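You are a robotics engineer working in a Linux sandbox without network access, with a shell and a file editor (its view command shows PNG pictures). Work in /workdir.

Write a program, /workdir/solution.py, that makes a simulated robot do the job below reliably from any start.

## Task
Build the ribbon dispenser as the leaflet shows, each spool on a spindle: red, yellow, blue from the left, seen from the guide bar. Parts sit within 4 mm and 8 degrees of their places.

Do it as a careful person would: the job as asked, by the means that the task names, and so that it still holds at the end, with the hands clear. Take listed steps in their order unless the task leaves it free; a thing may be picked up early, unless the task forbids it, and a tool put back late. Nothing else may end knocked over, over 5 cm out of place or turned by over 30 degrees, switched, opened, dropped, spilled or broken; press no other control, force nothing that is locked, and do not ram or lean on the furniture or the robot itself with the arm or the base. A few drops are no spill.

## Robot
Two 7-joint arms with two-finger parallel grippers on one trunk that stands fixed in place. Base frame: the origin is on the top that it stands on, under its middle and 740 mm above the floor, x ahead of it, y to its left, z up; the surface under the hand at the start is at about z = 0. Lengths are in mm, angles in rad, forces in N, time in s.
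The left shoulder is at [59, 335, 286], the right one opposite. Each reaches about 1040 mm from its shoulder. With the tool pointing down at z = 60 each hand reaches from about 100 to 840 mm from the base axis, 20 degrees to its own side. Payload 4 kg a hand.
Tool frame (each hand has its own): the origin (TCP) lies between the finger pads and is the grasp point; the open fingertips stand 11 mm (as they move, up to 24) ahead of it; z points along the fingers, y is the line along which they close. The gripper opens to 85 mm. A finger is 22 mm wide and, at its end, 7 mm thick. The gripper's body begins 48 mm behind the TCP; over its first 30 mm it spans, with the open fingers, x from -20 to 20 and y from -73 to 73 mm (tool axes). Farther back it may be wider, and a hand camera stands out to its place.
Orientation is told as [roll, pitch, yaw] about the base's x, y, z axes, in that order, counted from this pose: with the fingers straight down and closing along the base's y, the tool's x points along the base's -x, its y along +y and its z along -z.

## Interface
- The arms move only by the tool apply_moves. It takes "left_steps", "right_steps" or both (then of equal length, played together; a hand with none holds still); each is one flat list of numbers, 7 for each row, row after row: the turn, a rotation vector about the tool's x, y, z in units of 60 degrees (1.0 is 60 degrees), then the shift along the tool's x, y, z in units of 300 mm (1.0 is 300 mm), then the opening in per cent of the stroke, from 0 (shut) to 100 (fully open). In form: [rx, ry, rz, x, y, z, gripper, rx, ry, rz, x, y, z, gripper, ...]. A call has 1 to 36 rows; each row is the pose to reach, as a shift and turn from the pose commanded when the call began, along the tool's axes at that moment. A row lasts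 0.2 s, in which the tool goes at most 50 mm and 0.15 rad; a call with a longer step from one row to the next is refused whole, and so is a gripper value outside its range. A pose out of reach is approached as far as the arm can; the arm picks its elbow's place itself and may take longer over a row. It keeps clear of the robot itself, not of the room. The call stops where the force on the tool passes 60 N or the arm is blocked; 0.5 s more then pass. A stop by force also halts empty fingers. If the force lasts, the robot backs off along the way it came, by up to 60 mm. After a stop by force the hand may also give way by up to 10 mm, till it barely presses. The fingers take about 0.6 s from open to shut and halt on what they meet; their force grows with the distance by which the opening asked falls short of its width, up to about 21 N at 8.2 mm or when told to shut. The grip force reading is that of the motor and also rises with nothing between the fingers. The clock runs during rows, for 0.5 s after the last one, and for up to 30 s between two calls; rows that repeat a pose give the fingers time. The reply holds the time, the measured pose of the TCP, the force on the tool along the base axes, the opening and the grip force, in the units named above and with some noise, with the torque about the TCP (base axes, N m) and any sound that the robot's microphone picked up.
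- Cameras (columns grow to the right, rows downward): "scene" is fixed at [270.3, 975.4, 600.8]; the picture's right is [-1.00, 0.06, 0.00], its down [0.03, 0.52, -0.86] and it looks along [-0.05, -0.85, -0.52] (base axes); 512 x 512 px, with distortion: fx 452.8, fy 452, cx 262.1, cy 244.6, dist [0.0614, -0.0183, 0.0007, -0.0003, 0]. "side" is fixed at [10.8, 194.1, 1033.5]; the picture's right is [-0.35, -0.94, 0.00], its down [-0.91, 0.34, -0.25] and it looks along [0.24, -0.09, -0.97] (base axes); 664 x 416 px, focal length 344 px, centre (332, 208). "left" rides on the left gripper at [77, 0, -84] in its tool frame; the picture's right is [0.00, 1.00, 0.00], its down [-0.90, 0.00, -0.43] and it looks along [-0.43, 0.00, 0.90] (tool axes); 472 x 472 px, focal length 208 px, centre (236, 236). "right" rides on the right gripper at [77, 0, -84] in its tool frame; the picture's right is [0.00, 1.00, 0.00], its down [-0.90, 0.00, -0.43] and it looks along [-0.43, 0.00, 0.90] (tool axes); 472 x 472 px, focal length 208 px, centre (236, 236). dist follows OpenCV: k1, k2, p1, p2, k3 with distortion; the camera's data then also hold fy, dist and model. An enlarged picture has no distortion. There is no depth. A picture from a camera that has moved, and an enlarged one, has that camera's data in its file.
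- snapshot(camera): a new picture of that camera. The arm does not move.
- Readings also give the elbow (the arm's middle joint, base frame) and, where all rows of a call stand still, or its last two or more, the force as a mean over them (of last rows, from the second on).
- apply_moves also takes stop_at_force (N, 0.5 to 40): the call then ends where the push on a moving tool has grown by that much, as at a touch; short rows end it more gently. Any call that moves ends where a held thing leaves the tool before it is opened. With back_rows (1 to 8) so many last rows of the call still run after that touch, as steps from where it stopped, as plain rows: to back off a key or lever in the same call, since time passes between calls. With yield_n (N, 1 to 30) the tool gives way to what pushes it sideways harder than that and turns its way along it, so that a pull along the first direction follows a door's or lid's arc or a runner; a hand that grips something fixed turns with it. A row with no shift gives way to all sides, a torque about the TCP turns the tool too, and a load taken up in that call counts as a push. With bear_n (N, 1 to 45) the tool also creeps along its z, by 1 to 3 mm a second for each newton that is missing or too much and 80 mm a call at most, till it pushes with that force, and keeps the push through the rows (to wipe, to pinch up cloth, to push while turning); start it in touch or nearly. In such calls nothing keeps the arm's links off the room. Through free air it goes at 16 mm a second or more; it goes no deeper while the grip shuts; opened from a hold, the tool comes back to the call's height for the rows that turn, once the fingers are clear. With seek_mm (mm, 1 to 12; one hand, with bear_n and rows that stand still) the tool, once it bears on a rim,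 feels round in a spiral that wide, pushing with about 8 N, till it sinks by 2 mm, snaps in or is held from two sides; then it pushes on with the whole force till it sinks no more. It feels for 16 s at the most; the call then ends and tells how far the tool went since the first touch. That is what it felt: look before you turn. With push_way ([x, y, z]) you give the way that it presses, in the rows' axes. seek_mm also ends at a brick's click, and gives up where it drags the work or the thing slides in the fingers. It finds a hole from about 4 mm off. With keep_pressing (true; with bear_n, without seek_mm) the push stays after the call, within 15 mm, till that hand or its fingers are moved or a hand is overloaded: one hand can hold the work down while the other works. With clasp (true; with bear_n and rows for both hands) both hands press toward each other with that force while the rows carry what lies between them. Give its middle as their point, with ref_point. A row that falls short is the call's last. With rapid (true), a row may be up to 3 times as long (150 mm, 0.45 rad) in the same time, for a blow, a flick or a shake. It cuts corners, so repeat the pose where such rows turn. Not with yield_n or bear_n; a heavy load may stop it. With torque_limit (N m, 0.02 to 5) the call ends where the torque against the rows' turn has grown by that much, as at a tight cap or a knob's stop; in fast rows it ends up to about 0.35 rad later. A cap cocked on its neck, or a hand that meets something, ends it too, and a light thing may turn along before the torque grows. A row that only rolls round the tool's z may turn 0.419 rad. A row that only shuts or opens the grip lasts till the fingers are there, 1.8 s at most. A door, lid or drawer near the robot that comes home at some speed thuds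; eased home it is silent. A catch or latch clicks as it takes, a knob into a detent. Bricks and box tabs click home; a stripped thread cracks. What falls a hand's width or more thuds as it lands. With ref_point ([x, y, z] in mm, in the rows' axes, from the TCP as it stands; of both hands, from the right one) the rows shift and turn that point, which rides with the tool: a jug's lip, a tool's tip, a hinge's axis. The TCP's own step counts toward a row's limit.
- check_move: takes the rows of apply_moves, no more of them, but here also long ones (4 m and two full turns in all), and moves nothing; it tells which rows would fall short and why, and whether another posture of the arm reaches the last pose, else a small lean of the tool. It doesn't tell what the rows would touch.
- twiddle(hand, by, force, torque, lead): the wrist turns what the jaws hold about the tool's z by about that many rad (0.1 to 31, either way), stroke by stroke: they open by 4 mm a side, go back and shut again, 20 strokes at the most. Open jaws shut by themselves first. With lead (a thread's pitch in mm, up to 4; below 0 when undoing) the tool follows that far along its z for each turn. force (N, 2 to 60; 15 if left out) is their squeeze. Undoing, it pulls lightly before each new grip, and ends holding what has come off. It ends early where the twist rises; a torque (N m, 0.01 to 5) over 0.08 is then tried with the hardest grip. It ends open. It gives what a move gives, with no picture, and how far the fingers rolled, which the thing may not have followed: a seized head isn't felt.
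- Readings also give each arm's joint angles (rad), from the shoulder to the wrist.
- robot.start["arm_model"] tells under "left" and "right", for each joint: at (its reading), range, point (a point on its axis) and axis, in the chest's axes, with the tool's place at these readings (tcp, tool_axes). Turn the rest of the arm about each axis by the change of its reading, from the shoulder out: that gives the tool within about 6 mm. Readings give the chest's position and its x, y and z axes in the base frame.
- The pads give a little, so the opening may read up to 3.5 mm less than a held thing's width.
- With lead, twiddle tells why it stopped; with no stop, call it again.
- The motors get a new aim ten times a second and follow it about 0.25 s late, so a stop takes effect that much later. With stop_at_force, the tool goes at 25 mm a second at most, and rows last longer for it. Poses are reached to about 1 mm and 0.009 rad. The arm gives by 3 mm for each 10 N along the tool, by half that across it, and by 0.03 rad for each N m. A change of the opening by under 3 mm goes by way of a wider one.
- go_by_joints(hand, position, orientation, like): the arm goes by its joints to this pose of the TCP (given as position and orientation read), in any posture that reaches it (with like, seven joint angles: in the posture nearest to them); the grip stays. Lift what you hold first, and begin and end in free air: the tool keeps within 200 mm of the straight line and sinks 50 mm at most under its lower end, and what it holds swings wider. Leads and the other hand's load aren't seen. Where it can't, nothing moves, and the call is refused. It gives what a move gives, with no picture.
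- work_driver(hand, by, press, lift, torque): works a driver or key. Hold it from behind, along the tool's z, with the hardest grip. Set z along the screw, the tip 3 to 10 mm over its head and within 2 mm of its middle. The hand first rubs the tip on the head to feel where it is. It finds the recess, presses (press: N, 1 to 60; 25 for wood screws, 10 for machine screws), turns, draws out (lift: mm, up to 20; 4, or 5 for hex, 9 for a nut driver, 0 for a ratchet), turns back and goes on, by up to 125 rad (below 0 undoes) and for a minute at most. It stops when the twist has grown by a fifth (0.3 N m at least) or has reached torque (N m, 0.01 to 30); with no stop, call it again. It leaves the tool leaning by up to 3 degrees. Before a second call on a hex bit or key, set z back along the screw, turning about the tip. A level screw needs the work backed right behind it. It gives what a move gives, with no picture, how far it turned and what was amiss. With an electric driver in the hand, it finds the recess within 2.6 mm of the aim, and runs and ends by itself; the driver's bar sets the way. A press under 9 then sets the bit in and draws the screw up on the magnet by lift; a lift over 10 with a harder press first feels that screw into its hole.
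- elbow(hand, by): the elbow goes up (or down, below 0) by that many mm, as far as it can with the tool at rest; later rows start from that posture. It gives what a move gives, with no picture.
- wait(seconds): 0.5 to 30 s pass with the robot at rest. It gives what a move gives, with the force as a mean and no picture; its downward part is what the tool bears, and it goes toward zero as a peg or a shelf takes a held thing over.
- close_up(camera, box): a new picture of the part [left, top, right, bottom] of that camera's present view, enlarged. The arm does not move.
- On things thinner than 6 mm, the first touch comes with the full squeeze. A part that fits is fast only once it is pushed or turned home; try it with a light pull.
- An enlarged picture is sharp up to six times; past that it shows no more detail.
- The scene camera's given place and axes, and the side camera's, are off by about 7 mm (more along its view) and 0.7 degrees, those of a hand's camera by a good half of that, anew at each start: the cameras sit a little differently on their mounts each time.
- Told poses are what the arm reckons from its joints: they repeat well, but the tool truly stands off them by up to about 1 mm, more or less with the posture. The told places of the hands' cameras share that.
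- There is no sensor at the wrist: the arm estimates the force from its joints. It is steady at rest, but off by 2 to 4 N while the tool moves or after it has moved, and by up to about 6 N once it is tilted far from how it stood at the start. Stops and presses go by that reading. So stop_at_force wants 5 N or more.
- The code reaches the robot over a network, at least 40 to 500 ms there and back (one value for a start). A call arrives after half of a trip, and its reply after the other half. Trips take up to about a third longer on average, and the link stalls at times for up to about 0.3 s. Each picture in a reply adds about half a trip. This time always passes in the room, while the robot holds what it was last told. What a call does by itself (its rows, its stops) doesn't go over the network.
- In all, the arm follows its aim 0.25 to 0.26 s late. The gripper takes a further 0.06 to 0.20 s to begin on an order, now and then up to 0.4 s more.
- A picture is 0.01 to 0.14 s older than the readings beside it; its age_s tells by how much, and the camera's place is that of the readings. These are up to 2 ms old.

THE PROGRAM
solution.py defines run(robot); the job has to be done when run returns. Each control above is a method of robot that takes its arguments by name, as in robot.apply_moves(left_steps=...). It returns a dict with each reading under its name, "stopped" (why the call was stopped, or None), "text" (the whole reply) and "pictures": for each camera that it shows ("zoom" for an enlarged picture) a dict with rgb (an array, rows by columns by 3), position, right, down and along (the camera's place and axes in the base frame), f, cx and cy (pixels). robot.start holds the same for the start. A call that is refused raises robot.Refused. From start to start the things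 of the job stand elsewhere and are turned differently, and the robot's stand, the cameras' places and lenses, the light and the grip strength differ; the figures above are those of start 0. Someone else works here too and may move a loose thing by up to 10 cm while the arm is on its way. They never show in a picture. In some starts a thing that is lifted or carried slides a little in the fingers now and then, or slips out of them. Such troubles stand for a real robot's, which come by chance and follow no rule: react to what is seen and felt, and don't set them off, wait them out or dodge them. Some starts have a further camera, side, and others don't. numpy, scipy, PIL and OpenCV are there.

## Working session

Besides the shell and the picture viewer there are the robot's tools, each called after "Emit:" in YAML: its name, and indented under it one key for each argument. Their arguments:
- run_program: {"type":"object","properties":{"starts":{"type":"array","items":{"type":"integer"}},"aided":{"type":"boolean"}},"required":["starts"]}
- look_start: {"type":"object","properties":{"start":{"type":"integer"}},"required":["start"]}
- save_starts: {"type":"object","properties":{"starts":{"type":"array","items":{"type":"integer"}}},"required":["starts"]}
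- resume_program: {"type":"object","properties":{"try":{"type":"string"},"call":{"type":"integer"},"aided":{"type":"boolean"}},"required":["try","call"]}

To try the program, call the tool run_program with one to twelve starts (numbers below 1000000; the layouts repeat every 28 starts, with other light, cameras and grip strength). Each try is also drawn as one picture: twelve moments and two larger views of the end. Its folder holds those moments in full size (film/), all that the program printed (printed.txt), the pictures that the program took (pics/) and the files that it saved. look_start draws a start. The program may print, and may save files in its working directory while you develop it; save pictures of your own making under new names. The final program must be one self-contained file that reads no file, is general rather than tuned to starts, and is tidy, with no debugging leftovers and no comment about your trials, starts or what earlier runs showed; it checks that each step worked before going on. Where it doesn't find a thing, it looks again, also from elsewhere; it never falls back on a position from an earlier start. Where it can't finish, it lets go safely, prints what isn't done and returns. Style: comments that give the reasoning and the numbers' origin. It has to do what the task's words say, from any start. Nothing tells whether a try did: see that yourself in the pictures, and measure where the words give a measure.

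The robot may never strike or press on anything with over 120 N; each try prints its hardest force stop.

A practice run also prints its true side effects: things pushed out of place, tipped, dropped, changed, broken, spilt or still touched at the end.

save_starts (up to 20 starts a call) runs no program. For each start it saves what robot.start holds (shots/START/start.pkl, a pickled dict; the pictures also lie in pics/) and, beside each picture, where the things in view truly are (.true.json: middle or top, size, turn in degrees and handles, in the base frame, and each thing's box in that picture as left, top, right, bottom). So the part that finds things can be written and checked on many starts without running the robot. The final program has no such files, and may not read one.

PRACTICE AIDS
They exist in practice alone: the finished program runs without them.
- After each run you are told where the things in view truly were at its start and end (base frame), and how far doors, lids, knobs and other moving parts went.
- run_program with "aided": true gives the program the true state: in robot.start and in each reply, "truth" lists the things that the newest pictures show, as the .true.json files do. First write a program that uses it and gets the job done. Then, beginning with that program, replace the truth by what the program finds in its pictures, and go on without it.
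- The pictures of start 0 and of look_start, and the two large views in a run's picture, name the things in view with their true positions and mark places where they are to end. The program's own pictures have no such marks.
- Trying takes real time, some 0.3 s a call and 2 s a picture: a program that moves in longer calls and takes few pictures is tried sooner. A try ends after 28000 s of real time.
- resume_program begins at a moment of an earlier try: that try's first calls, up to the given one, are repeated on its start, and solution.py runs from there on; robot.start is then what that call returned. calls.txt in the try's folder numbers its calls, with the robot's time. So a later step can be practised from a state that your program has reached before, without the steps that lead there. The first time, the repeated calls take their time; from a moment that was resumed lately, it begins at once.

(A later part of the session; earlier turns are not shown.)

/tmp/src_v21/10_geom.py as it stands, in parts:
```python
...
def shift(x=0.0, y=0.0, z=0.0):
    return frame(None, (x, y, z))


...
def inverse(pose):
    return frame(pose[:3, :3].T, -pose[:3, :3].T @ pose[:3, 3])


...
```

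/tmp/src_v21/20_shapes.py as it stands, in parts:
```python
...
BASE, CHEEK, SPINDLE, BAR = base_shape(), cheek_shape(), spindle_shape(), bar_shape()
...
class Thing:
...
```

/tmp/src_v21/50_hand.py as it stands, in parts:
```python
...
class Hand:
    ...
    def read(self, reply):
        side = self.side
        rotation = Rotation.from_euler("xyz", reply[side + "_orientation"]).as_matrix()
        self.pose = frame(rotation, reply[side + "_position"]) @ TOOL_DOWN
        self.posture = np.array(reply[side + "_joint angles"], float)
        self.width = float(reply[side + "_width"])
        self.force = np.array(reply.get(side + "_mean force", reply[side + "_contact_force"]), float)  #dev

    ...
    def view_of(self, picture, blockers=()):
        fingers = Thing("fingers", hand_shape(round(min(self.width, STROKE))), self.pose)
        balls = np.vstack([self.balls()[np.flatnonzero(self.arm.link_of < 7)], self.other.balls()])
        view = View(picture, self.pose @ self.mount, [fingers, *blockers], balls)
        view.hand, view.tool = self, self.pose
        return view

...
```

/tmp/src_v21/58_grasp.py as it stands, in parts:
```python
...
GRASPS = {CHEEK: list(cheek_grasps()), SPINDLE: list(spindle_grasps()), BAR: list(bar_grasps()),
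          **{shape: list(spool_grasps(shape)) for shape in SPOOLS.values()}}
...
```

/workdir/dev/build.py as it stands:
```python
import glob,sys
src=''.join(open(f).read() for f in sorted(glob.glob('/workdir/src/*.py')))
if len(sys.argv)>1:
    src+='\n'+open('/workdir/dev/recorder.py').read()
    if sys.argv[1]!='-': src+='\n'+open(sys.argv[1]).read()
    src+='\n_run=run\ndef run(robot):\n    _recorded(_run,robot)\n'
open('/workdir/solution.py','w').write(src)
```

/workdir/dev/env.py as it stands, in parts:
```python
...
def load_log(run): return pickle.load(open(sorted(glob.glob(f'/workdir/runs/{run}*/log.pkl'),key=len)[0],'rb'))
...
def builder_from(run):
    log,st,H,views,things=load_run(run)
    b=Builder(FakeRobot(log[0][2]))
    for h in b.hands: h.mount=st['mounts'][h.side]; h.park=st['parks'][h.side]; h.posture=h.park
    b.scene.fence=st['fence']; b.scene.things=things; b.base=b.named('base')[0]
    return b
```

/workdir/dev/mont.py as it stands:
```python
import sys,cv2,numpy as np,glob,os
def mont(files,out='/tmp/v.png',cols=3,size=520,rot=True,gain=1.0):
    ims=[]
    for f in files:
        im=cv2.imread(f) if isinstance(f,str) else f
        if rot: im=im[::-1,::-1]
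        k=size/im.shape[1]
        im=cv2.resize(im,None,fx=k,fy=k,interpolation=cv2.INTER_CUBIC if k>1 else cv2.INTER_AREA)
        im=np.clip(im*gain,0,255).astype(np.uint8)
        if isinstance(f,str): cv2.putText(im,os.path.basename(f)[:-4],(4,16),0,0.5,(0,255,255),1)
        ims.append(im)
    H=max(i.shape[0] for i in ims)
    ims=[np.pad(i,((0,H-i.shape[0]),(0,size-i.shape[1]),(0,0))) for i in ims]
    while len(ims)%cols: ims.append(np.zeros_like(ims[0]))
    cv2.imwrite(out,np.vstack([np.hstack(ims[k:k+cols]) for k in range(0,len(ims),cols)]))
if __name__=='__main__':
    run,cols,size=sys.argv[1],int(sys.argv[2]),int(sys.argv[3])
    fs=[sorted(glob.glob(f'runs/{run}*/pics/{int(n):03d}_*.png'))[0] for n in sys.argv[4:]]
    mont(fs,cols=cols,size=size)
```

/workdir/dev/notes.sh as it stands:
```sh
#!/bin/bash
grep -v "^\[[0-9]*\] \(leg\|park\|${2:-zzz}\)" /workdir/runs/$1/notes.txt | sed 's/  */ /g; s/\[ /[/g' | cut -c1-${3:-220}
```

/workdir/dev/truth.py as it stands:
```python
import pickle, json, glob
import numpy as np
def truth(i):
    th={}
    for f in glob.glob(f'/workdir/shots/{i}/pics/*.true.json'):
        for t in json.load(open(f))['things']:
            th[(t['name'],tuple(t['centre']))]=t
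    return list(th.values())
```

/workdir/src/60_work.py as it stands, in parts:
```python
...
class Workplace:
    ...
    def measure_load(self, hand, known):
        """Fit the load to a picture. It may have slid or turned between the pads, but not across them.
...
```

```bash
cd /workdir; export OMP_NUM_THREADS=1; (for r in 024_start23 023_start311 023_start312 023_start313; do python3 dev/harvest.py $r; done) > /tmp/h1.txt 2>&1 & (for r in 023_start314 023_start316 023_start319 023_start320; do python3 dev/harvest.py $r; done) > /tmp/h2.txt 2>&1; wait; cat /tmp/h1.txt /tmp/h2.txt; python3 dev/build.py -; cat dev/env.py | head -30
```

```text
Trouble: the spindle is not where it should be.
diverged 024_start23 134 422 29
The dispenser is built.
023_start311 325 325 84
Trouble: the cheek does not go into its place.
Trouble: the cheek has slid in the fingers.
The dispenser is built.
023_start312 361 361 91
The dispenser is built.
023_start313 336 336 84
Trouble: the red spool is not where it should be.
The dispenser is built.
023_start314 355 355 89
The dispenser is built.
023_start316 326 326 84
Trouble: the cheek has slid in the fingers.
Trouble: the spindle has slid in the fingers.
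The dispenser is built.
023_start319 347 347 86
The dispenser is built.
023_start320 337 337 84
import sys,glob,pickle,time
sys.path.insert(0,'/workdir/dev')
for _f in sorted(glob.glob('/workdir/src/*.py')): exec(compile(open(_f).read(),_f,'exec'))
_JOB=[None]; VERBOSE[0]=True
from truth import truth
from mont import mont
np.set_printoptions(precision=2,suppress=True,linewidth=170)
def true_things(layout):
    out=[]
    for t in truth(layout%28):
        n=t['name']; x,y,z=t['centre']; a=t['yaw']*DEG
        if n=='dispenser base': out.append(Thing('base',BASE,on_table(x,y,a)))
        elif n=='dispenser cheek': out.append(Thing('cheek',CHEEK,on_table(x,y,a)))
        elif n=='spool spindle': out.append(Thing('spindle',SPINDLE,on_table(x,y,a+np.pi/2,z)))
        elif n.endswith('ribbon spool'): c=n.split()[0]; out.append(Thing(c+' spool',SPOOLS[c],on_table(x,y,a+np.pi/2,z)))
        elif n=='guide bar': out.append(Thing('bar',BAR,on_table(x,y,a,z)))
        elif n=='spindle rest': out.append(Thing(n,SPINDLE_REST,on_table(x,y,a)))
        elif n=='spool rest': out.append(Thing(n,SPOOL_REST,on_table(x,y,a)))
        elif n=='leaflet': out.append(Thing(n,LEAFLET,on_table(x,y,a)))
        else:
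            s=Shape('other'); a_,b_,c_=t['size']; s.box((-a_/2,-b_/2,0),(a_/2,b_/2,c_)); out.append(Thing(n,s,on_table(x,y,a)))
    return out
class FakeRobot:
    class Refused(Exception): pass
    def __init__(s,start): s.start=start
def load_log(run): return pickle.load(open(sorted(glob.glob(f'/workdir/runs/{run}*/log.pkl'),key=len)[0],'rb'))
def replay(log):
    """yields (index, hand or None, view)"""
    r=FakeRobot(log[0][2]); H={s:Hand(r,s) for s in('left','right')}
    H['left'].other,H['right'].other=H['right'],H['left']
```

```bash
cd /workdir; export OMP_NUM_THREADS=1; python3 dev/bench.py load 023_start311 023_start312 023_start313 023_start314 > /tmp/b1.txt 2>&1 & python3 dev/bench.py load 023_start316 023_start319 023_start320 024_start23 > /tmp/b2.txt 2>&1; wait; cat /tmp/b1.txt /tmp/b2.txt | cut -c1-220; cat dev/chaos2.py; cat dev/chaos.py
```

```text
023_start311 19 cases 6 s
023_start312 23 cases 7 s
023_start313 19 cases 6 s
023_start314 21 cases 6 s
023_start316 19 cases 6 s
023_start319 21 cases 7 s
023_start320 316 True True was [  0.16  -0.23   0.83   1.63 -12.21  -0.72] | load bar 0.87 208 [ 0.09 -0.21 0. 2.44 -1.19 -0.56]
023_start320 19 cases 6 s
024_start23 8 cases 3 s
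# practice only: shift what the program believes, as if someone had moved the thing
import time as _t
_rng=np.random.default_rng(int(_t.time()*1000)%2**31); _N=[0]
_act=Builder.act
def _a(self):
    _N[0]+=1
    if _N[0] in _WHEN and not self.missing:
        self.take_stock()
        names=['base','base','spool rest','spindle rest']
        ts=self.named(names[_rng.integers(4)])
        for _ in range(200 if ts else 0):
            t=ts[0]; a=_rng.uniform(0,6.28); d=_rng.uniform(30,100)
            p=shift(d*np.cos(a),d*np.sin(a))@t.pose@turn(z=_rng.normal(0,0.25))
            pts=apply(p,t.shape.filling)
            if all(u.distance(pts).min()>5 for u in self.others(*t.family())+[MAST]) and min(np.hypot(pts[:,0]-59,abs(pts[:,1])-335))>70:
                note('CHAOS',t.name,t.pose[:2,3],p[:2,3],(heading(p)-heading(t.pose))/DEG); t.move_to(p); break
    return _act(self)
_WHEN=set(_rng.integers(1,24,3).tolist())
Builder.act=_a
_MOST[0]=1300
# practice only: open the fingers at random moments to get fallen parts
import time as _t, pickle as _p
_rng=np.random.default_rng(int(_t.time()*1000)%2**31); _SNAP=[]; _DROPS=[0]
P_DROP,MOST_DROPS=0.45,6
_follow,_swing,_take,_verify=Hand.follow,Hand.swing,Handler.take,Workplace.verify
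Hand.doom=None
def _chaos(hand):
    if hand.load is None or hand.doom is None: return None
    hand.doom-=1
    if hand.doom>=0: return None
    hand.doom=None; _DROPS[0]+=1
    a=hand.aim; held=hand.held()[0]; low=apply(held.pose,held.shape.corners)[:,2].min()
    tw=np.r_[_rng.normal(0,8,2),15,_rng.uniform(-0.2,0.2,3)]*(low>100 and np.hypot(*a[:2,3])>200)
    note('CHAOS',held.name,held.middle,tw)
    _follow(hand,[nudged(a,tw*k/3) for k in (1,2,3)])
    _follow(hand,[nudged(a,tw*k/3) for k in (3,2,1,0,0)],hand.width+10)
    return _follow(hand,[a]*3,0)
def _f(hand,poses,opening=None,**o): return _chaos(hand) or _follow(hand,poses,opening,**o)
def _s(hand,posture): return _chaos(hand) or _swing(hand,posture)
def _tk(self,plan):
    plan.hand.doom=int(_rng.integers(1,5)) if _rng.random()<P_DROP and _DROPS[0]<MOST_DROPS else None
    return _take(self,plan)
def _v(self,thing,pose):
    before=[(t.name,t.pose,t.shape.pieces if t.name=='base' else None) for t in self.scene.things]
    r=_verify(self,thing,pose)
    _SNAP.append(dict(index=len(_REC[0].log),things=before,name=thing.name,pose=pose,ok=r,after=thing.pose)); _p.dump(_SNAP,open('snaps.pkl','wb'))
    return r
Hand.follow,Hand.swing,Handler.take,Workplace.verify=_f,_s,_tk,_v
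_MOST[0]=1300
```

```bash
cd /workdir; cat dev/recorder.py; sed -n 30,80p dev/env.py
```

```text
import pickle as _pickle, time as _time, traceback as _tb
class _Rec:
    def __init__(s,robot): s._r=robot; s.start=robot.start; s.Refused=robot.Refused; s.log=[('start',{},robot.start)]
    def __getattr__(s,name):
        def call(**kw):
            if len(s.log)>_MOST[0]: raise RuntimeError('dev call limit')
            try: rep=getattr(s._r,name)(**kw)
            except s._r.Refused as e:
                s.log.append((name,kw,{'refused':str(e)})); raise
            s.log.append((name,kw,rep)); return rep
        return call
_MOST=[900]; _REC=[None]; _JOB=[None]
def _recorded(f,robot):
    r=_Rec(robot); _REC[0]=r; t=_time.time()
    try: f(r)
    except Exception: NOTES.append(_tb.format_exc()); print(_tb.format_exc()[-700:])
    finally:
        _pickle.dump(r.log,open('log.pkl','wb')); open('notes.txt','w').write('\n'.join(NOTES)+'\n')
        j=_JOB[0]
        if j: _pickle.dump(dict(mounts={h.side:h.mount for h in j.hands},parks={h.side:h.park for h in j.hands},fence=j.scene.fence,things=[(t.name,t.pose) for t in j.scene.things]),open('state.pkl','wb'))
        print('real s',round(_time.time()-t),'cpu',round(_time.process_time()))
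    H['left'].other,H['right'].other=H['right'],H['left']
    out=[]
    for i,(m,k,rep) in enumerate(log):
        if 'left_position' in rep:
            for h in H.values(): h.read(rep)
        for n,p in rep.get('pictures',{}).items():
            cam=k.get('camera',n)
            if cam in H: v=H[cam].view_of(p); v.side=cam; v.tool=H[cam].pose; v.posture=H[cam].posture; v.width=H[cam].width
            else: v=View(p,balls=np.vstack([H["left"].balls(),H["right"].balls()])); v.side=cam
            v.index=i; out.append(v)
    return H,out
def draw(view,things,scale=2,colour=(0,255,0),crop=None):
    im=cv2.resize(np.ascontiguousarray(view.rgb[:,:,::-1]),None,fx=scale,fy=scale,interpolation=cv2.INTER_CUBIC)
    for t in things:
        if view.depth(t.middle)<20: continue
        eye=apply(inverse(t.pose),view.eye)
        loc,_=t.shape.edge_points(eye,max(0.5,2.5/view.scale(t.middle)))
        k=~t.shape.hides(loc,eye); P=apply(t.pose,loc[k])
        for o in things:
            if o is not t and len(P): P=P[~o.hides(P,view.eye)]
        px,s=view.open_at(P)
        for u,v in (px[s]+0.5)*scale-0.5: im[int(round(v)),int(round(u))]=colour
    if crop is not None:
        px=(view.project(crop)+.5)*scale; lo=np.clip(px.min(0)-10,0,None).astype(int); hi=(px.max(0)+10).astype(int); im=im[lo[1]:hi[1],lo[0]:hi[0]]
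    return im
def plan_view(things,title='',extra=(),k=0.55):
    im=np.full((int(800*k),int(1300*k),3),255,np.uint8)
    P=lambda p:np.stack([(650-p[...,1])*k,(700-p[...,0])*k],-1).round().astype(np.int32)
    col={'red spool':(0,0,255),'yellow spool':(0,200,200),'blue spool':(255,0,0),'base':(30,60,120),'bar':(0,140,180)}
    for y in(330,-330):
        c=tuple(int(v) for v in P(np.array([60,y,0]))); cv2.circle(im,c,int(46*k),(120,120,120),-1); cv2.circle(im,c,int(242*k),(200,200,200),1)
    things=[MAST]+list(things)
    for i,t in enumerate(things):
        for c in t.shape.pieces: cv2.polylines(im,[cv2.convexHull(P(apply(t.pose,c)))],True,col.get(t.name,(0,0,0)),1)
        if t.name=='cheek': cv2.circle(im,tuple(int(v) for v in P(apply(t.pose,(0,-42,0)))),3,(0,160,0),-1); cv2.putText(im,str([u for u in things if u.name=='cheek'].index(t)),tuple(int(v)+6 for v in P(t.pose[:3,3])),0,0.4,(0,0,200),1)
    cv2.putText(im,title,(5,20),0,0.7,(0,0,0),2); return im
SHAPES={'base':BASE,'cheek':CHEEK,'spindle':SPINDLE,'bar':BAR,'leaflet':LEAFLET,'spool rest':SPOOL_REST,'spindle rest':SPINDLE_REST,**{c+' spool':s for c,s in SPOOLS.items()}}
def load_run(run):
    log=load_log(run); st=pickle.load(open(sorted(glob.glob(f'/workdir/runs/{run}*/state.pkl'),key=len)[0],'rb'))
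    H,views=replay(log); views=[v for v in views if v.side in H]
    for v in views: v.camera=v.tool@st['mounts'][v.side]
    return log,st,H,views,[Thing(n,SHAPES[n],p) for n,p in st['things'] if n in SHAPES]
def builder_from(run):
    log,st,H,views,things=load_run(run)
    b=Builder(FakeRobot(log[0][2]))
    for h in b.hands: h.mount=st['mounts'][h.side]; h.park=st['parks'][h.side]; h.posture=h.park
    b.scene.fence=st['fence']; b.scene.things=things; b.base=b.named('base')[0]
    return b
```

```bash
cd /workdir; cat > /tmp/q.py <<'EOF'
exec(open('/workdir/dev/env.py').read())
log=load_log('024_start23'); b=builder_from('024_start23')
hand=b.hands[0]
k=291
print(log[k][0])
for h in b.hands: h.read([r for m,kw,r in log[:k] if 'left_position' in r][-1])
g=GRASPS[SPINDLE][1]
hand.load=Thing('spindle',SPINDLE,shift(0.26,-0.11,-0.47)@inverse(g.tool)); hand.grasp=g
b.scene.things=[t for t in b.scene.things if t.name!='spindle']
hand.look=lambda points=None,at_load=False: hand.view_of(log[k][2]['pictures']['zoom'],[])
print(b.measure_load(hand,False))
EOF
python3 /tmp/q.py
```

```text
close_up
load free spindle 0.87 0.79 232 [-0.41 -0.11  2.89 -0.81 10.19 -8.59]
load spindle 0.87 233 [ 0.25 -0.02  0.19  0.02 -6.79 -0.8 ]
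True
```

```bash
cd /workdir; python3 dev/build.py dev/chaos2.py; python3 -c "import ast;ast.parse(open('solution.py').read())"
```

```text
(no output)
```

Emit:
run_program:
  starts: [9,23,3,5,12,19,20,26]

```text
start 9: the program ran to its end; ended at 860 s after 412 calls; force stops 0; side effects: none; picture: runs/025_start9/film.png
truly, at the start (base frame, mm): dispenser base middle [231.0, 242.0, 11.0], turned 42.0 degrees; dispenser cheek middle [198.0, 6.0, 37.0], turned -79.0 degrees; dispenser cheek middle [306.0, 17.0, 37.0], turned 73.0 degrees; dispenser cheek middle [281.0, -98.0, 37.0], turned -91.0 degrees; dispenser cheek middle [165.0, -93.0, 37.0], turned -106.0 degrees; spool spindle middle [327.0, -44.0, 20.0], turned -175.0 degrees; red ribbon spool middle [289.0, 406.0, 38.0], turned -180.0 degrees; spool spindle middle [370.0, -40.0, 20.0], turned 7.0 degrees; yellow ribbon spool middle [377.0, 406.0, 38.0], turned -180.0 degrees; spool spindle middle [416.0, -35.0, 20.0], turned -173.0 degrees; blue ribbon spool middle [201.0, 405.0, 38.0], turned -180.0 degrees; guide bar middle [430.0, 123.0, 10.0], turned 94.0 degrees; spindle rest middle [371.0, -40.0, 10.0], turned -84.0 degrees; leaflet middle [577.0, 265.0, 133.0], turned -88.0 degrees; spool rest middle [287.0, 406.0, 8.0], turned -90.0 degrees; ribbon carton middle [610.0, 650.0, 40.0], turned -87.0 degrees
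truly, at the end (base frame, mm): dispenser base middle [231.0, 243.0, 11.0], turned 43.0 degrees; dispenser cheek middle [249.0, 259.0, 47.0], turned -137.0 degrees; dispenser cheek middle [284.0, 292.0, 47.0], turned -137.0 degrees; dispenser cheek middle [213.0, 227.0, 47.0], turned -138.0 degrees; dispenser cheek middle [178.0, 195.0, 47.0], turned -137.0 degrees; spool spindle middle [204.0, 202.0, 68.0], turned 132.0 degrees; red ribbon spool middle [275.0, 268.0, 67.0], turned 133.0 degrees; spool spindle middle [239.0, 234.0, 68.0], turned 133.0 degrees; yellow ribbon spool middle [239.0, 234.0, 67.0], turned 133.0 degrees; spool spindle middle [274.0, 267.0, 68.0], turned 133.0 degrees; blue ribbon spool middle [204.0, 202.0, 67.0], turned 132.0 degrees; guide bar middle [210.0, 266.0, 52.0], turned -137.0 degrees; spool rest middle [287.0, 406.0, 8.0], turned -90.0 degrees; leaflet middle [577.0, 265.0, 133.0], turned -88.0 degrees; spindle rest middle [371.0, -40.0, 10.0], turned -84.0 degrees
Trouble: the red spool is not where it should be.
Trouble: the red spool is not where it should be.
Trouble: the base is not where it should be.
The dispenser is built.
real s 889 cpu 95

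start 23: the program ran to its end; ended at 778 s after 371 calls; force stops 0; side effects: none; picture: runs/025_start23/film.png
truly, at the start (base frame, mm): dispenser base middle [305.0, 221.0, 11.0], turned 47.0 degrees; dispenser cheek middle [191.0, 130.0, 37.0], turned -159.0 degrees; dispenser cheek middle [39.0, 129.0, 37.0], turned 42.0 degrees; dispenser cheek middle [115.0, -45.0, 37.0], turned -161.0 degrees; dispenser cheek middle [70.0, -99.0, 37.0], turned -101.0 degrees; spool spindle middle [228.0, 7.0, 20.0], turned 123.0 degrees; red ribbon spool middle [397.0, 392.0, 38.0], turned 152.0 degrees; spool spindle middle [252.0, -30.0, 20.0], turned -56.0 degrees; yellow ribbon spool middle [475.0, 350.0, 38.0], turned 152.0 degrees; spool spindle middle [277.0, -68.0, 20.0], turned 124.0 degrees; blue ribbon spool middle [320.0, 433.0, 38.0], turned 152.0 degrees; guide bar middle [468.0, 186.0, 10.0], turned 47.0 degrees; leaflet middle [561.0, -40.0, 133.0], turned -130.0 degrees; spindle rest middle [252.0, -30.0, 10.0], turned -147.0 degrees; spool rest middle [395.0, 393.0, 8.0], turned -118.0 degrees
truly, at the end (base frame, mm): dispenser base middle [305.0, 221.0, 11.0], turned 47.0 degrees; dispenser cheek middle [354.0, 274.0, 47.0], turned -133.0 degrees; dispenser cheek middle [321.0, 238.0, 47.0], turned -132.0 degrees; dispenser cheek middle [289.0, 203.0, 47.0], turned -133.0 degrees; dispenser cheek middle [256.0, 168.0, 47.0], turned -133.0 degrees; spool spindle middle [282.0, 177.0, 68.0], turned 137.0 degrees; red ribbon spool middle [347.0, 248.0, 67.0], turned 137.0 degrees; spool spindle middle [314.0, 212.0, 68.0], turned -42.0 degrees; yellow ribbon spool middle [314.0, 212.0, 67.0], turned -42.0 degrees;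 spool spindle middle [347.0, 248.0, 68.0], turned 137.0 degrees; blue ribbon spool middle [282.0, 178.0, 67.0], turned 137.0 degrees; guide bar middle [282.0, 242.0, 52.0], turned 47.0 degrees; spool rest middle [396.0, 392.0, 8.0], turned -118.0 degrees; spindle rest middle [252.0, -30.0, 10.0], turned -147.0 degrees; leaflet middle [561.0, -40.0, 133.0], turned -130.0 degrees
Trouble: the red spool is not where it should be.
The dispenser is built.
real s 798 cpu 85

start 3: the program ran to its end; ended at 811 s after 403 calls; force stops 0; side effects: none; picture: runs/025_start3/film.png
truly, at the start (base frame, mm): dispenser base middle [316.0, 54.0, 11.0], turned 166.0 degrees; dispenser cheek middle [172.0, 15.0, 37.0], turned -162.0 degrees; dispenser cheek middle [101.0, 147.0, 37.0], turned -36.0 degrees; dispenser cheek middle [90.0, 38.0, 37.0], turned 155.0 degrees; dispenser cheek middle [27.0, 152.0, 37.0], turned 174.0 degrees; spool spindle middle [170.0, -71.0, 20.0], turned 109.0 degrees; red ribbon spool middle [553.0, 61.0, 38.0], turned 116.0 degrees; spool spindle middle [185.0, -113.0, 20.0], turned -70.0 degrees; yellow ribbon spool middle [591.0, -18.0, 38.0], turned 116.0 degrees; spool spindle middle [200.0, -156.0, 20.0], turned 110.0 degrees; blue ribbon spool middle [514.0, 140.0, 38.0], turned 116.0 degrees; guide bar middle [343.0, -142.0, 10.0], turned -27.0 degrees; leaflet middle [450.0, -334.0, 133.0], turned -177.0 degrees; spool rest middle [552.0, 63.0, 8.0], turned -154.0 degrees; spindle rest middle [185.0, -113.0, 10.0], turned -161.0 degrees
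truly, at the end (base frame, mm): dispenser base middle [316.0, 54.0, 11.0], turned 166.0 degrees; dispenser cheek middle [386.0, 37.0, 47.0], turned 166.0 degrees; dispenser cheek middle [293.0, 60.0, 47.0], turned 166.0 degrees; dispenser cheek middle [246.0, 71.0, 47.0], turned 166.0 degrees; dispenser cheek middle [339.0, 49.0, 47.0], turned 167.0 degrees; spool spindle middle [359.0, 32.0, 68.0], turned -103.0 degrees; red ribbon spool middle [359.0, 32.0, 67.0], turned -104.0 degrees; spool spindle middle [313.0, 42.0, 68.0], turned -103.0 degrees; yellow ribbon spool middle [313.0, 42.0, 67.0], turned -103.0 degrees; spool spindle middle [267.0, 54.0, 68.0], turned 76.0 degrees; blue ribbon spool middle [266.0, 54.0, 67.0], turned 77.0 degrees; guide bar middle [324.0, 84.0, 52.0], turned -14.0 degrees; spindle rest middle [185.0, -112.0, 10.0], turned -161.0 degrees; spool rest middle [552.0, 62.0, 8.0], turned -154.0 degrees; leaflet middle [450.0, -334.0, 133.0], turned -177.0 degrees
Trouble: the red spool is not where it should be.
Trouble: the base is not where it should be.
Trouble: the base is not where it should be.
Trouble: the blue spool has slid in the fingers.
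The dispenser is built.
real s 888 cpu 104

start 5: the program ran to its end; ended at 1014 s after 478 calls; force stops 0; side effects: none; picture: runs/025_start5/film.png
truly, at the start (base frame, mm): dispenser base middle [181.0, 239.0, 11.0], turned -132.0 degrees; dispenser cheek middle [79.0, 118.0, 37.0], turned -133.0 degrees; dispenser cheek middle [33.0, 99.0, 37.0], turned 59.0 degrees; dispenser cheek middle [92.0, -126.0, 37.0], turned -159.0 degrees; dispenser cheek middle [18.0, -155.0, 37.0], turned -117.0 degrees; spool spindle middle [133.0, -58.0, 20.0], turned 171.0 degrees; red ribbon spool middle [432.0, 322.0, 38.0], turned 156.0 degrees; spool spindle middle [176.0, -65.0, 20.0], turned -8.0 degrees; yellow ribbon spool middle [512.0, 287.0, 38.0], turned 156.0 degrees; spool spindle middle [222.0, -72.0, 20.0], turned 172.0 degrees; blue ribbon spool middle [351.0, 358.0, 38.0], turned 156.0 degrees; guide bar middle [322.0, 42.0, 10.0], turned 66.0 degrees; leaflet middle [526.0, -95.0, 133.0], turned -134.0 degrees; spindle rest middle [177.0, -65.0, 10.0], turned -99.0 degrees; spool rest middle [430.0, 323.0, 8.0], turned -114.0 degrees
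truly, at the end (base frame, mm): dispenser base middle [181.0, 239.0, 11.0], turned -132.0 degrees; dispenser cheek middle [132.0, 186.0, 47.0], turned 48.0 degrees; dispenser cheek middle [229.0, 292.0, 47.0], turned 48.0 degrees; dispenser cheek middle [196.0, 257.0, 47.0], turned 48.0 degrees; dispenser cheek middle [165.0, 221.0, 47.0], turned 48.0 degrees; spool spindle middle [203.0, 282.0, 68.0], turned 138.0 degrees; red ribbon spool middle [139.0, 211.0, 67.0], turned 138.0 degrees; spool spindle middle [139.0, 211.0, 68.0], turned 138.0 degrees; yellow ribbon spool middle [171.0, 247.0, 67.0], turned 138.0 degrees; spool spindle middle [171.0, 247.0, 68.0], turned 138.0 degrees; blue ribbon spool middle [203.0, 283.0, 67.0], turned -42.0 degrees; guide bar middle [203.0, 218.0, 52.0], turned 48.0 degrees; spool rest middle [429.0, 323.0, 8.0], turned -114.0 degrees; spindle rest middle [177.0, -65.0, 10.0], turned -99.0 degrees
Trouble: the cheek has slid in the fingers.
Trouble: the cheek has slid in the fingers.
Trouble: coming down: the cheek has left the fingers.
Trouble: the left arm on its way: the blue spool has left the fingers.
Trouble: the spindle has shifted in the blue spool.
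Trouble: drawing back: the bar has left the fingers.
The dispenser is built.
real s 998 cpu 129

start 12: the program ran to its end; ended at 1128 s after 566 calls; force stops 0; side effects: none; picture: runs/025_start12/film.png
truly, at the start (base frame, mm): dispenser base middle [180.0, 127.0, 11.0], turned 39.0 degrees; dispenser cheek middle [179.0, -89.0, 37.0], turned -75.0 degrees; dispenser cheek middle [288.0, -135.0, 37.0], turned 97.0 degrees; dispenser cheek middle [174.0, -179.0, 37.0], turned -67.0 degrees; dispenser cheek middle [198.0, -297.0, 37.0], turned -128.0 degrees; spool spindle middle [377.0, -167.0, 20.0], turned 159.0 degrees; red ribbon spool middle [248.0, 311.0, 38.0], turned -172.0 degrees; spool spindle middle [418.0, -183.0, 20.0], turned -20.0 degrees; yellow ribbon spool middle [335.0, 323.0, 38.0], turned -172.0 degrees; spool spindle middle [461.0, -199.0, 20.0], turned 160.0 degrees; blue ribbon spool middle [160.0, 299.0, 38.0], turned -172.0 degrees; guide bar middle [408.0, -5.0, 10.0], turned 128.0 degrees; ribbon carton middle [660.0, 500.0, 40.0], turned -87.0 degrees; spindle rest middle [419.0, -183.0, 10.0], turned -111.0 degrees; leaflet middle [631.0, 138.0, 133.0], turned -88.0 degrees; spool rest middle [245.0, 311.0, 8.0], turned -82.0 degrees
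truly, at the end (base frame, mm): dispenser base middle [180.0, 127.0, 11.0], turned 39.0 degrees; dispenser cheek middle [198.0, 142.0, 47.0], turned -141.0 degrees; dispenser cheek middle [236.0, 172.0, 47.0], turned -141.0 degrees; dispenser cheek middle [123.0, 82.0, 47.0], turned -141.0 degrees; dispenser cheek middle [161.0, 112.0, 47.0], turned -141.0 degrees; spool spindle middle [150.0, 88.0, 68.0], turned 129.0 degrees; red ribbon spool middle [224.0, 147.0, 67.0], turned 129.0 degrees; spool spindle middle [225.0, 147.0, 68.0], turned -51.0 degrees; yellow ribbon spool middle [186.0, 117.0, 67.0], turned -51.0 degrees; spool spindle middle [187.0, 117.0, 68.0], turned -51.0 degrees; blue ribbon spool middle [149.0, 87.0, 67.0], turned 129.0 degrees; guide bar middle [161.0, 151.0, 52.0], turned 39.0 degrees; spool rest middle [245.0, 311.0, 8.0], turned -82.0 degrees; spindle rest middle [418.0, -183.0, 10.0], turned -111.0 degrees
Trouble: the left arm on its way: the cheek has left the fingers.
Trouble: drawing back: the cheek has left the fingers.
Trouble: the spindle is not where it should be.
Trouble: the red spool is not where it should be.
Trouble: the yellow spool has slid in the fingers.
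Trouble: the base is not where it should be.
Trouble: drawing back: the bar has left the fingers.
The dispenser is built.
real s 1099 cpu 145

start 19: the program ran to its end; ended at 831 s after 383 calls; force stops 0; side effects: none; picture: runs/025_start19/film.png
truly, at the start (base frame, mm): dispenser base middle [194.0, 113.0, 11.0], turned 158.0 degrees; dispenser cheek middle [221.0, -30.0, 37.0], turned -87.0 degrees; dispenser cheek middle [282.0, -91.0, 37.0], turned 74.0 degrees; dispenser cheek middle [165.0, -96.0, 37.0], turned -67.0 degrees; dispenser cheek middle [164.0, -196.0, 37.0], turned -58.0 degrees; spool spindle middle [349.0, 34.0, 20.0], turned 162.0 degrees; red ribbon spool middle [259.0, 263.0, 38.0], turned 175.0 degrees; spool spindle middle [390.0, 21.0, 20.0], turned -16.0 degrees; yellow ribbon spool middle [347.0, 256.0, 38.0], turned 175.0 degrees; spool spindle middle [435.0, 7.0, 20.0], turned 164.0 degrees; blue ribbon spool middle [171.0, 270.0, 38.0], turned 175.0 degrees; guide bar middle [413.0, 265.0, 10.0], turned 92.0 degrees; spindle rest middle [391.0, 21.0, 10.0], turned -107.0 degrees; leaflet middle [612.0, 94.0, 133.0], turned -91.0 degrees; ribbon carton middle [660.0, 600.0, 40.0], turned -87.0 degrees; spool rest middle [257.0, 263.0, 8.0], turned -95.0 degrees
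truly, at the end (base frame, mm): dispenser base middle [194.0, 112.0, 11.0], turned 156.0 degrees; dispenser cheek middle [128.0, 141.0, 47.0], turned -24.0 degrees; dispenser cheek middle [216.0, 102.0, 47.0], turned -24.0 degrees; dispenser cheek middle [172.0, 122.0, 47.0], turned -24.0 degrees; dispenser cheek middle [260.0, 83.0, 47.0], turned -24.0 degrees; spool spindle middle [242.0, 104.0, 68.0], turned -113.0 degrees; red ribbon spool middle [154.0, 143.0, 67.0], turned 66.0 degrees; spool spindle middle [199.0, 123.0, 68.0], turned 67.0 degrees; yellow ribbon spool middle [199.0, 124.0, 67.0], turned -113.0 degrees; spool spindle middle [154.0, 143.0, 68.0], turned 66.0 degrees; blue ribbon spool middle [242.0, 104.0, 67.0], turned -113.0 degrees; guide bar middle [181.0, 84.0, 52.0], turned 156.0 degrees; spool rest middle [257.0, 263.0, 8.0], turned -95.0 degrees; spindle rest middle [390.0, 21.0, 10.0], turned -108.0 degrees; leaflet middle [612.0, 94.0, 133.0], turned -91.0 degrees
Trouble: the red spool is not where it should be.
Trouble: the base is not where it should be.
The dispenser is built.
real s 896 cpu 93

start 20: the program ran to its end; ended at 803 s after 409 calls; force stops 0; side effects: none; picture: runs/025_start20/film.png
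truly, at the start (base frame, mm): dispenser base middle [104.0, 146.0, 11.0], turned 89.0 degrees; dispenser cheek middle [288.0, 100.0, 37.0], turned -67.0 degrees; dispenser cheek middle [113.0, -47.0, 37.0], turned 97.0 degrees; dispenser cheek middle [306.0, -77.0, 37.0], turned -108.0 degrees; dispenser cheek middle [160.0, -147.0, 37.0], turned -121.0 degrees; spool spindle middle [298.0, -2.0, 20.0], turned -154.0 degrees; red ribbon spool middle [270.0, 453.0, 38.0], turned 147.0 degrees; spool spindle middle [337.0, 17.0, 20.0], turned 28.0 degrees; yellow ribbon spool middle [344.0, 406.0, 38.0], turned 147.0 degrees; spool spindle middle [378.0, 38.0, 20.0], turned -153.0 degrees; blue ribbon spool middle [195.0, 501.0, 38.0], turned 147.0 degrees; guide bar middle [311.0, 248.0, 10.0], turned -140.0 degrees; ribbon carton middle [610.0, 650.0, 40.0], turned -87.0 degrees; spindle rest middle [337.0, 17.0, 10.0], turned -64.0 degrees; leaflet middle [574.0, 204.0, 133.0], turned -93.0 degrees; spool rest middle [268.0, 454.0, 8.0], turned -123.0 degrees
truly, at the end (base frame, mm): dispenser base middle [104.0, 146.0, 11.0], turned 89.0 degrees; dispenser cheek middle [104.0, 122.0, 47.0], turned -91.0 degrees; dispenser cheek middle [105.0, 170.0, 47.0], turned -91.0 degrees; dispenser cheek middle [106.0, 218.0, 47.0], turned -91.0 degrees; dispenser cheek middle [103.0, 74.0, 47.0], turned -91.0 degrees; spool spindle middle [117.0, 194.0, 68.0], turned 179.0 degrees; red ribbon spool middle [117.0, 195.0, 67.0], turned 179.0 degrees; spool spindle middle [117.0, 146.0, 68.0], turned 180.0 degrees; yellow ribbon spool middle [117.0, 146.0, 67.0], turned 180.0 degrees; spool spindle middle [115.0, 98.0, 68.0], turned 179.0 degrees; blue ribbon spool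 middle [115.0, 99.0, 67.0], turned 179.0 degrees; guide bar middle [74.0, 147.0, 52.0], turned -91.0 degrees; spindle rest middle [338.0, 18.0, 10.0], turned -64.0 degrees; spool rest middle [268.0, 454.0, 8.0], turned -123.0 degrees
Trouble: the cheek has slid in the fingers.
Trouble: the red spool is not where it should be.
Trouble: the spindle has slid in the fingers.
Trouble: drawing back: the bar has left the fingers.
Trouble: the bar has slid in the fingers.
The dispenser is built.
real s 887 cpu 144

start 26: the program ran to its end; ended at 1353 s after 614 calls; force stops 0; side effects: none; picture: runs/025_start26/film.png
truly, at the start (base frame, mm): dispenser base middle [260.0, 236.0, 11.0], turned 143.0 degrees; dispenser cheek middle [154.0, 170.0, 37.0], turned -140.0 degrees; dispenser cheek middle [135.0, 78.0, 37.0], turned 72.0 degrees; dispenser cheek middle [60.0, 144.0, 37.0], turned -173.0 degrees; dispenser cheek middle [85.0, -128.0, 37.0], turned -101.0 degrees; spool spindle middle [294.0, 6.0, 20.0], turned 152.0 degrees; red ribbon spool middle [457.0, 426.0, 38.0], turned 144.0 degrees; spool spindle middle [332.0, -14.0, 20.0], turned -27.0 degrees; yellow ribbon spool middle [529.0, 374.0, 38.0], turned 144.0 degrees; spool spindle middle [373.0, -36.0, 20.0], turned 153.0 degrees; blue ribbon spool middle [386.0, 477.0, 38.0], turned 144.0 degrees; guide bar middle [389.0, 82.0, 10.0], turned -78.0 degrees; leaflet middle [518.0, -86.0, 133.0], turned -134.0 degrees; spindle rest middle [333.0, -15.0, 10.0], turned -118.0 degrees; spool rest middle [456.0, 427.0, 8.0], turned -126.0 degrees
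truly, at the end (base frame, mm): dispenser base middle [260.0, 236.0, 11.0], turned 143.0 degrees; dispenser cheek middle [202.0, 279.0, 47.0], turned -37.0 degrees; dispenser cheek middle [279.0, 222.0, 47.0], turned -37.0 degrees; dispenser cheek middle [241.0, 250.0, 47.0], turned -37.0 degrees; dispenser cheek middle [317.0, 192.0, 47.0], turned -37.0 degrees; spool spindle middle [304.0, 216.0, 68.0], turned -128.0 degrees; red ribbon spool middle [228.0, 274.0, 67.0], turned -127.0 degrees; spool spindle middle [268.0, 246.0, 68.0], turned -127.0 degrees; yellow ribbon spool middle [268.0, 245.0, 67.0], turned -127.0 degrees; spool spindle middle [228.0, 274.0, 68.0], turned -127.0 degrees; blue ribbon spool middle [304.0, 216.0, 67.0], turned 53.0 degrees; guide bar middle [241.0, 211.0, 52.0], turned -37.0 degrees; spindle rest middle [333.0, -15.0, 10.0], turned -118.0 degrees; spool rest middle [456.0, 427.0, 8.0], turned -126.0 degrees; leaflet middle [518.0, -86.0, 133.0], turned -134.0 degrees
Trouble: the cheek has slid in the fingers.
Trouble: the right arm on its way: the cheek has left the fingers.
Trouble: the base is not where it should be.
Trouble: the left arm on its way: the cheek has left the fingers.
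Trouble: drawing back: the cheek has left the fingers.
Trouble: the left arm on its way: refused: it found no way there; nothing moved.
Trouble: the left arm on its way: refused: it found no way there; nothing moved.
Trouble: the left arm on its way: refused: it found no way there; nothing moved.
Trouble: the left arm on its way: refused: it found no way there; nothing moved.
Trouble: the left arm on its way: the cheek has left the fingers.
Trouble: the left arm on its way: the cheek has left the fingers.
The dispenser is built.
real s 1258 cpu 189
```

```bash
cd /workdir; bash dev/notes.sh 025_start26 'measure\|load free\|review\|anyhow\|find\|calibrate\|thread\|stick\|inspect' 170 | sed -n 1,140p
```

```text
[34] leaflet [518.66 -84.47 2.21 -134.07] [(0.74, 0.94, 722), (0.74, 0.94, 722), (0.74, 0.94, 711)]
[34] front 4.41
[34] front 5.47
[34] take cheek right 0.01 0.19 0.
[41] width 14.1 [-0.25 -0.41 0.74 0. -0. -0. ]
[46] load cheek 0.97 247 [-0.03 -0.22 0. -7.42 1.15 1.13]
[49] load cheek 0.98 248 [0.02 0.01 -0.03 -0.14 0.15 0.24]
[52] lower stopped in row 5 (right hand): the force on the tool changed by as much as was asked; the commanded pose now lies on the row's line, as far along as the tool g
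[53] load cheek 0.97 235 [0.1 0. -0.1 -0.06 0.22 0.16]
[54] seek stopped in row 2 (right hand): it sank and bears again, or is held from two sides; the commanded pose is now the measured one [0.05 0.17 0.49] [0.77 -2.18 6.19]
[59] seated cheek 0.99 286 [0.07 0.14 0.07 -1.57 -1.25 -2.54]
[59] take cheek left 0.31 0.01 0.
[68] width 14.1 [-0.03 0.21 0.36 0. 0. -0. ]
[74] load cheek 0.89 251 [3.11 -0.04 11.66 6.26 52.93 7.09]
[74] TROUBLE the cheek has slid in the fingers
[78] load cheek 0.9 409 [-0.19 0.11 0.09 -1.18 -1.85 -1.31]
[81] load cheek 0.91 412 [0.06 -0.02 0.06 0.27 0.44 0.2 ]
[84] lower None [0.86 0.08 -0.1 ] [1. -1.2 1.4]
[89] seated cheek 0.94 268 [-0.02 -0.32 0.05 1.31 -2.85 -1.55]
[89] CHAOS base [260.28 235.05] [271.14 279.59] -7.63
[89] take cheek right 0.72 6.09 0.
[97] width 14.1 [0.3 0.13 0.19 -0. 0. -0. ]
[99] CHAOS base [271.14 279.59] [302.68 368.4 ] -7.94
[100] load cheek 0.91 256 [0.39 -0.1 0.05 -8.85 -0.33 -0.62]
[100] set down cheek True [260. -70. 0.] 6.01
[101] TROUBLE the right arm on its way: the cheek has left the fingers
[109] locate cheek [((1.22, 0.89, 321), [261.0, -70.0, 0.0]), ((1.15, 0.7, 211), [233.0, -41.0, 42.0]), ((1.13, 0.72, 203), [284.0, -94.0, 42.0]), ((1.11, 0.71, 200), [23
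[118] verify cheek 0.93 1472 [261.41 -69.92 -0.14] [0.14 -0.05 -0.24 0.16 0.17 -1.15]
[118] take cheek left 0.98 5.99 0.
[127] width 14.1 [-0.54 0.16 -0.02 0. -0. -0. ]
[132] load cheek 0.88 291 [-0.26 0.22 0.38 3.29 0.6 -0.38]
[133] TROUBLE the base is not where it should be
[137] TROUBLE the left arm on its way: the cheek has left the fingers
[145] locate base [((0.97, 0.68, 1228), [261.0, 236.0, -0.0]), ((0.53, 0.43, 1054), [205.0, 228.0, -0.0]), ((0.53, 0.39, 1182), [228.0, 258.0, 0.0]), ((0.47, 0.43, 1208),
[154] verify base 0.93 2905 [260.51 235.43 -0.02] [-0.03 -0.34 0.21 2.37 1.41 0.77]
[154] locate cheek [((1.29, 0.9, 595), [302.0, 397.0, 0.0]), ((1.23, 0.59, 563), [302.0, 396.0, 0.0]), ((1.19, 0.63, 455), [307.0, 433.0, 42.0]), ((1.15, 0.67, 419), [298
[163] verify cheek 0.9 1480 [302.13 396.8 0.04] [-0.18 0.25 0.04 -1.79 0.04 0.89]
[163] take cheek left 1.61 20.06 0.
[170] width 14.1 [-0.45 -0.22 -0. -0. -0. -0. ]
[172] TROUBLE drawing back: the cheek has left the fingers
[181] locate cheek [((1.4, 0.96, 256), [294.0, 360.0, 8.0]), ((1.1, 0.64, 258), [293.0, 359.0, 7.0]), ((1.18, 0.52, 245), [332.0, 404.0, 7.0]), ((1.2, 0.45, 270), [337.0,
[190] verify cheek 0.8 1289 [293.54 359.47 7.54] [-0.07 -0.07 -0.01 -0.36 3.95 1.88]
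[190] verify free 0.8 1281 [293.55 359.47 7.73] [-1. 0. -0.01]
[190] take cheek right 1.09 0.02 0.
[199] width 14.1 [0.62 -0.26 -0.2 0. -0. 0. ]
[205] load cheek 0.9 313 [0.21 0.31 -0.24 2.16 0.57 -2.27]
[208] load cheek 0.89 313 [0.01 -0.01 -0.01 -0.16 -0.08 0.16]
[211] lower None [-0.03 0.18 0.14] [1.5 -0.6 3.5]
[216] seated cheek 0.92 206 [0.1 0.16 0.06 0.47 -0.51 0.82]
[216] take cheek left 13.09 36.02 0.
[224] width 73.9 [-0.55 0.39 0.31 0. 0. 0. ]
[227] load cheek 0.97 274 [-0.19 -0.32 0.03 -0.17 0.24 0.51]
[227] set down cheek True [286.16 -96.16 42. ] 54.16
[230] load cheek 0.96 273 [0.12 -0.08 -0.06 0.26 2.18 0.43]
[237] take cheek left 4.81 36.06 0.
[244] width 14.1 [0.21 0.1 -0.3 -0. 0. -0. ]
[247] TROUBLE the left arm on its way: refused: it found no way there; nothing moved
[249] TROUBLE the left arm on its way: refused: it found no way there; nothing moved
[251] TROUBLE the left arm on its way: refused: it found no way there; nothing moved
[253] load cheek 0.98 206 [0.13 -0.99 0.37 13.13 -0.38 -3.57]
[253] set down cheek True [260. 70. 0.] 53.84
[254] TROUBLE the left arm on its way: refused: it found no way there; nothing moved
[256] TROUBLE the left arm on its way: the cheek has left the fingers
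[264] locate cheek [((1.22, 0.73, 241), [249.0, -46.0, 7.0]), ((1.13, 0.48, 232), [281.0, -12.0, 7.0]), ((1.12, 0.44, 215), [295.0, -18.0, 7.0]), ((1.05, 0.48, 221), [244
[273] verify cheek 0.37 1081 [249.12 -45.11 7.53] [0.53 0.45 0.36 1.37 0.52 -0.07]
[273] verify free 0.84 1362 [248.83 -45.71 21.61] [-0.94 0.34 0. ]
[273] take cheek left 21.7 20.06 2.
[280] width 59.7 [0.14 0.09 0.57 0. 0. 0. ]
[283] load cheek 0.97 443 [4.77 5. -0.29 3.97 12.19 120.7 ]
[283] set down cheek True [190. -37. 7.] 0.55
[285] load cheek 0.97 433 [1.11 1.28 0.28 -4.12 -1.24 29.44]
[292] take cheek left 9.89 44.89 0.
[300] width 73.9 [0.21 0.33 0.49 0. 0.01 0. ]
[303] load cheek 0.92 344 [0.27 0.46 0.22 -2.64 9.28 1.49]
[303] set down cheek True [233.84 -43.84 42. ] 45.21
[306] load cheek 0.93 344 [0.01 0.07 0.08 -0.98 -5.64 0.8 ]
[313] take cheek left 6.93 36.03 1.2
[320] width 14.1 [-0.12 0.35 -0.12 -0. -0. 0. ]
[324] TROUBLE the left arm on its way: the cheek has left the fingers
[334] locate cheek [((0.98, 0.7, 245), [88.0, 84.0, 42.0]), ((0.92, 0.58, 295), [36.0, 56.0, 42.0]), ((0.93, 0.56, 239), [95.0, 99.0, 42.0]), ((0.94, 0.52, 303), [56.0, 6
[343] verify cheek 0.35 1136 [87.87 86.22 42.48] [0.02 1.88 0.32 -3.57 0.02 33.97]
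[343] verify free 0.96 1154 [78.14 81.76 57.97] [0. 0.91 -0.41]
[343] shove cheek right [47.56 67.61 42.7 ] [57.48 39.95 0. ] 0. [47.56 67.61 119.55]
[347] shoved True None [1.3 1.9 7. ] [57.94 41.29 -9.45]
[356] locate cheek [((1.12, 0.73, 233), [82.0, 86.0, 42.0]), ((1.15, 0.68, 254), [24.0, 58.0, 42.0]), ((1.1, 0.68, 222), [75.0, 83.0, 42.0]), ((1.09, 0.68, 241), [16.0, 5
[365] verify cheek 0.34 1144 [84.19 88.26 42.1 ] [2.13 2.32 0.12 -2.54 -1.62 18.52]
[365] verify free 0.96 1152 [75.69 83.2 58.08] [0. 0.91 -0.42]
[365] shove cheek right [45.37 68.59 42.7 ] [101.63 42.1 0. ] 0. [45.37 68.59 115.55]
[369] shoved True None [0.4 1.1 2.2] [102.03 41.81 -15.25]
[378] locate cheek [((1.29, 0.94, 305), [122.0, 104.0, 0.0]), ((1.22, 0.66, 204), [158.0, 120.0, 42.0]), ((1.2, 0.66, 307), [129.0, 107.0, 0.0]), ((1.19, 0.61, 187), [154
[387] verify cheek 0.93 1397 [121.59 104.23 0.34] [0.03 0.26 0.28 -0.24 -1.24 0.73]
[387] take cheek right 0.42 5.94 0.
[394] width 14.1 [0.05 0.3 -0.12 -0. 0. -0. ]
[400] load cheek 0.98 231 [-0.12 -0.15 -0. -6.23 -1.07 1.13]
[403] load cheek 0.97 233 [0.03 0.01 -0.06 -0.07 -0.21 0.03]
[406] lower None [0.12 0.38 0.3 ] [0.5 -0.9 4.7]
[411] seated cheek 0.95 222 [0.21 0.08 0.03 1.69 -1.95 0.3 ]
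[411] take spindle left 0.31 0.09 0.
[420] width 11.6 [0.08 0.4 -0.45 0. -0. 0. ]
[425] load spindle 0.91 220 [-0.14 -0.02 0.25 0.38 -9.23 -9.09]
[443] take red spool left 0.98 0.02 0.
[451] width 55.7 [-0.49 -0.11 -0.17 -0. -0. 0. ]
[457] load red spool 0.92 652 [0.04 0.54 -0.01 0.95 2.88 -1.18]
[460] load red spool 0.94 649 [0.05 -0. -0.03 -0.01 0.32 0.05]
[464] lower None [-0.13 0.29 -0.46] [-1.6 0. -1.5]
[469] seated red spool 0.87 239 [0.31 -0.21 -0.02 0.72 0.93 1.4 ]
[469] take spindle left 0.01 0.09 0.
[476] width 11.6 [-0.25 0.34 -0.5 -0. -0. -0. ]
[481] load spindle 0.89 219 [0.29 0.53 1.76 0.79 -39.43 0.94]
[499] take yellow spool left 0.63 0. 0.
[507] width 55.7 [-0.12 -0.71 -0.14 -0. 0. 0. ]
[513] load yellow spool 0.96 655 [0.26 -0.06 0.06 0.1 0.45 -1.12]
[516] load yellow spool 0.96 652 [-0.05 -0.01 0.07 -0.01 0.77 -0. ]
[520] lower None [0.41 0.35 -0.39] [-0.2 0.6 -0.1]
[525] seated yellow spool 0.84 334 [1.17 -0.16 0.08 2.7 3.55 0.91]
[525] take spindle left 0.01 0.09 0.
[532] width 11.6 [0.16 0.13 0.11 -0. 0. -0. ]
[537] load spindle 0.88 220 [0.18 -0.13 -0.47 0.24 -6.73 -9.47]
[555] take blue spool left 0. 0.01 0.
[563] width 55.7 [-0.05 0.06 0.62 0. 0. -0. ]
[568] load blue spool 0.96 676 [-0.12 0.12 -0.14 0.18 0.32 0.04]
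[571] load blue spool 0.96 678 [0.02 0. -0.03 0.01 -0.1 -0.04]
[575] lower None [0.21 -0.03 -0.67] [-0.5 1.1 -0.2]
[580] seated blue spool 0.84 402 [-0.2 -0.12 0.03 -2.92 -3.8 1.22]
[580] take bar right 0.95 0.03 0.3
[589] width 8. [-0.16 -0.51 0.23 0. 0. 0. ]
[594] load bar 0.99 193 [0.23 -0.39 2.19 -0.38 -28.83 -1.52]
[597] load bar 0.97 197 [0.12 -0. 0.01 -0.01 -0.25 0.18]
[600] lower None [0.04 0.61 -0.18] [2. 2.6 2.7]
[605] seated bar 0.96 225 [0.41 -0.38 -0.14 -2.47 3.84 -0.32]
```

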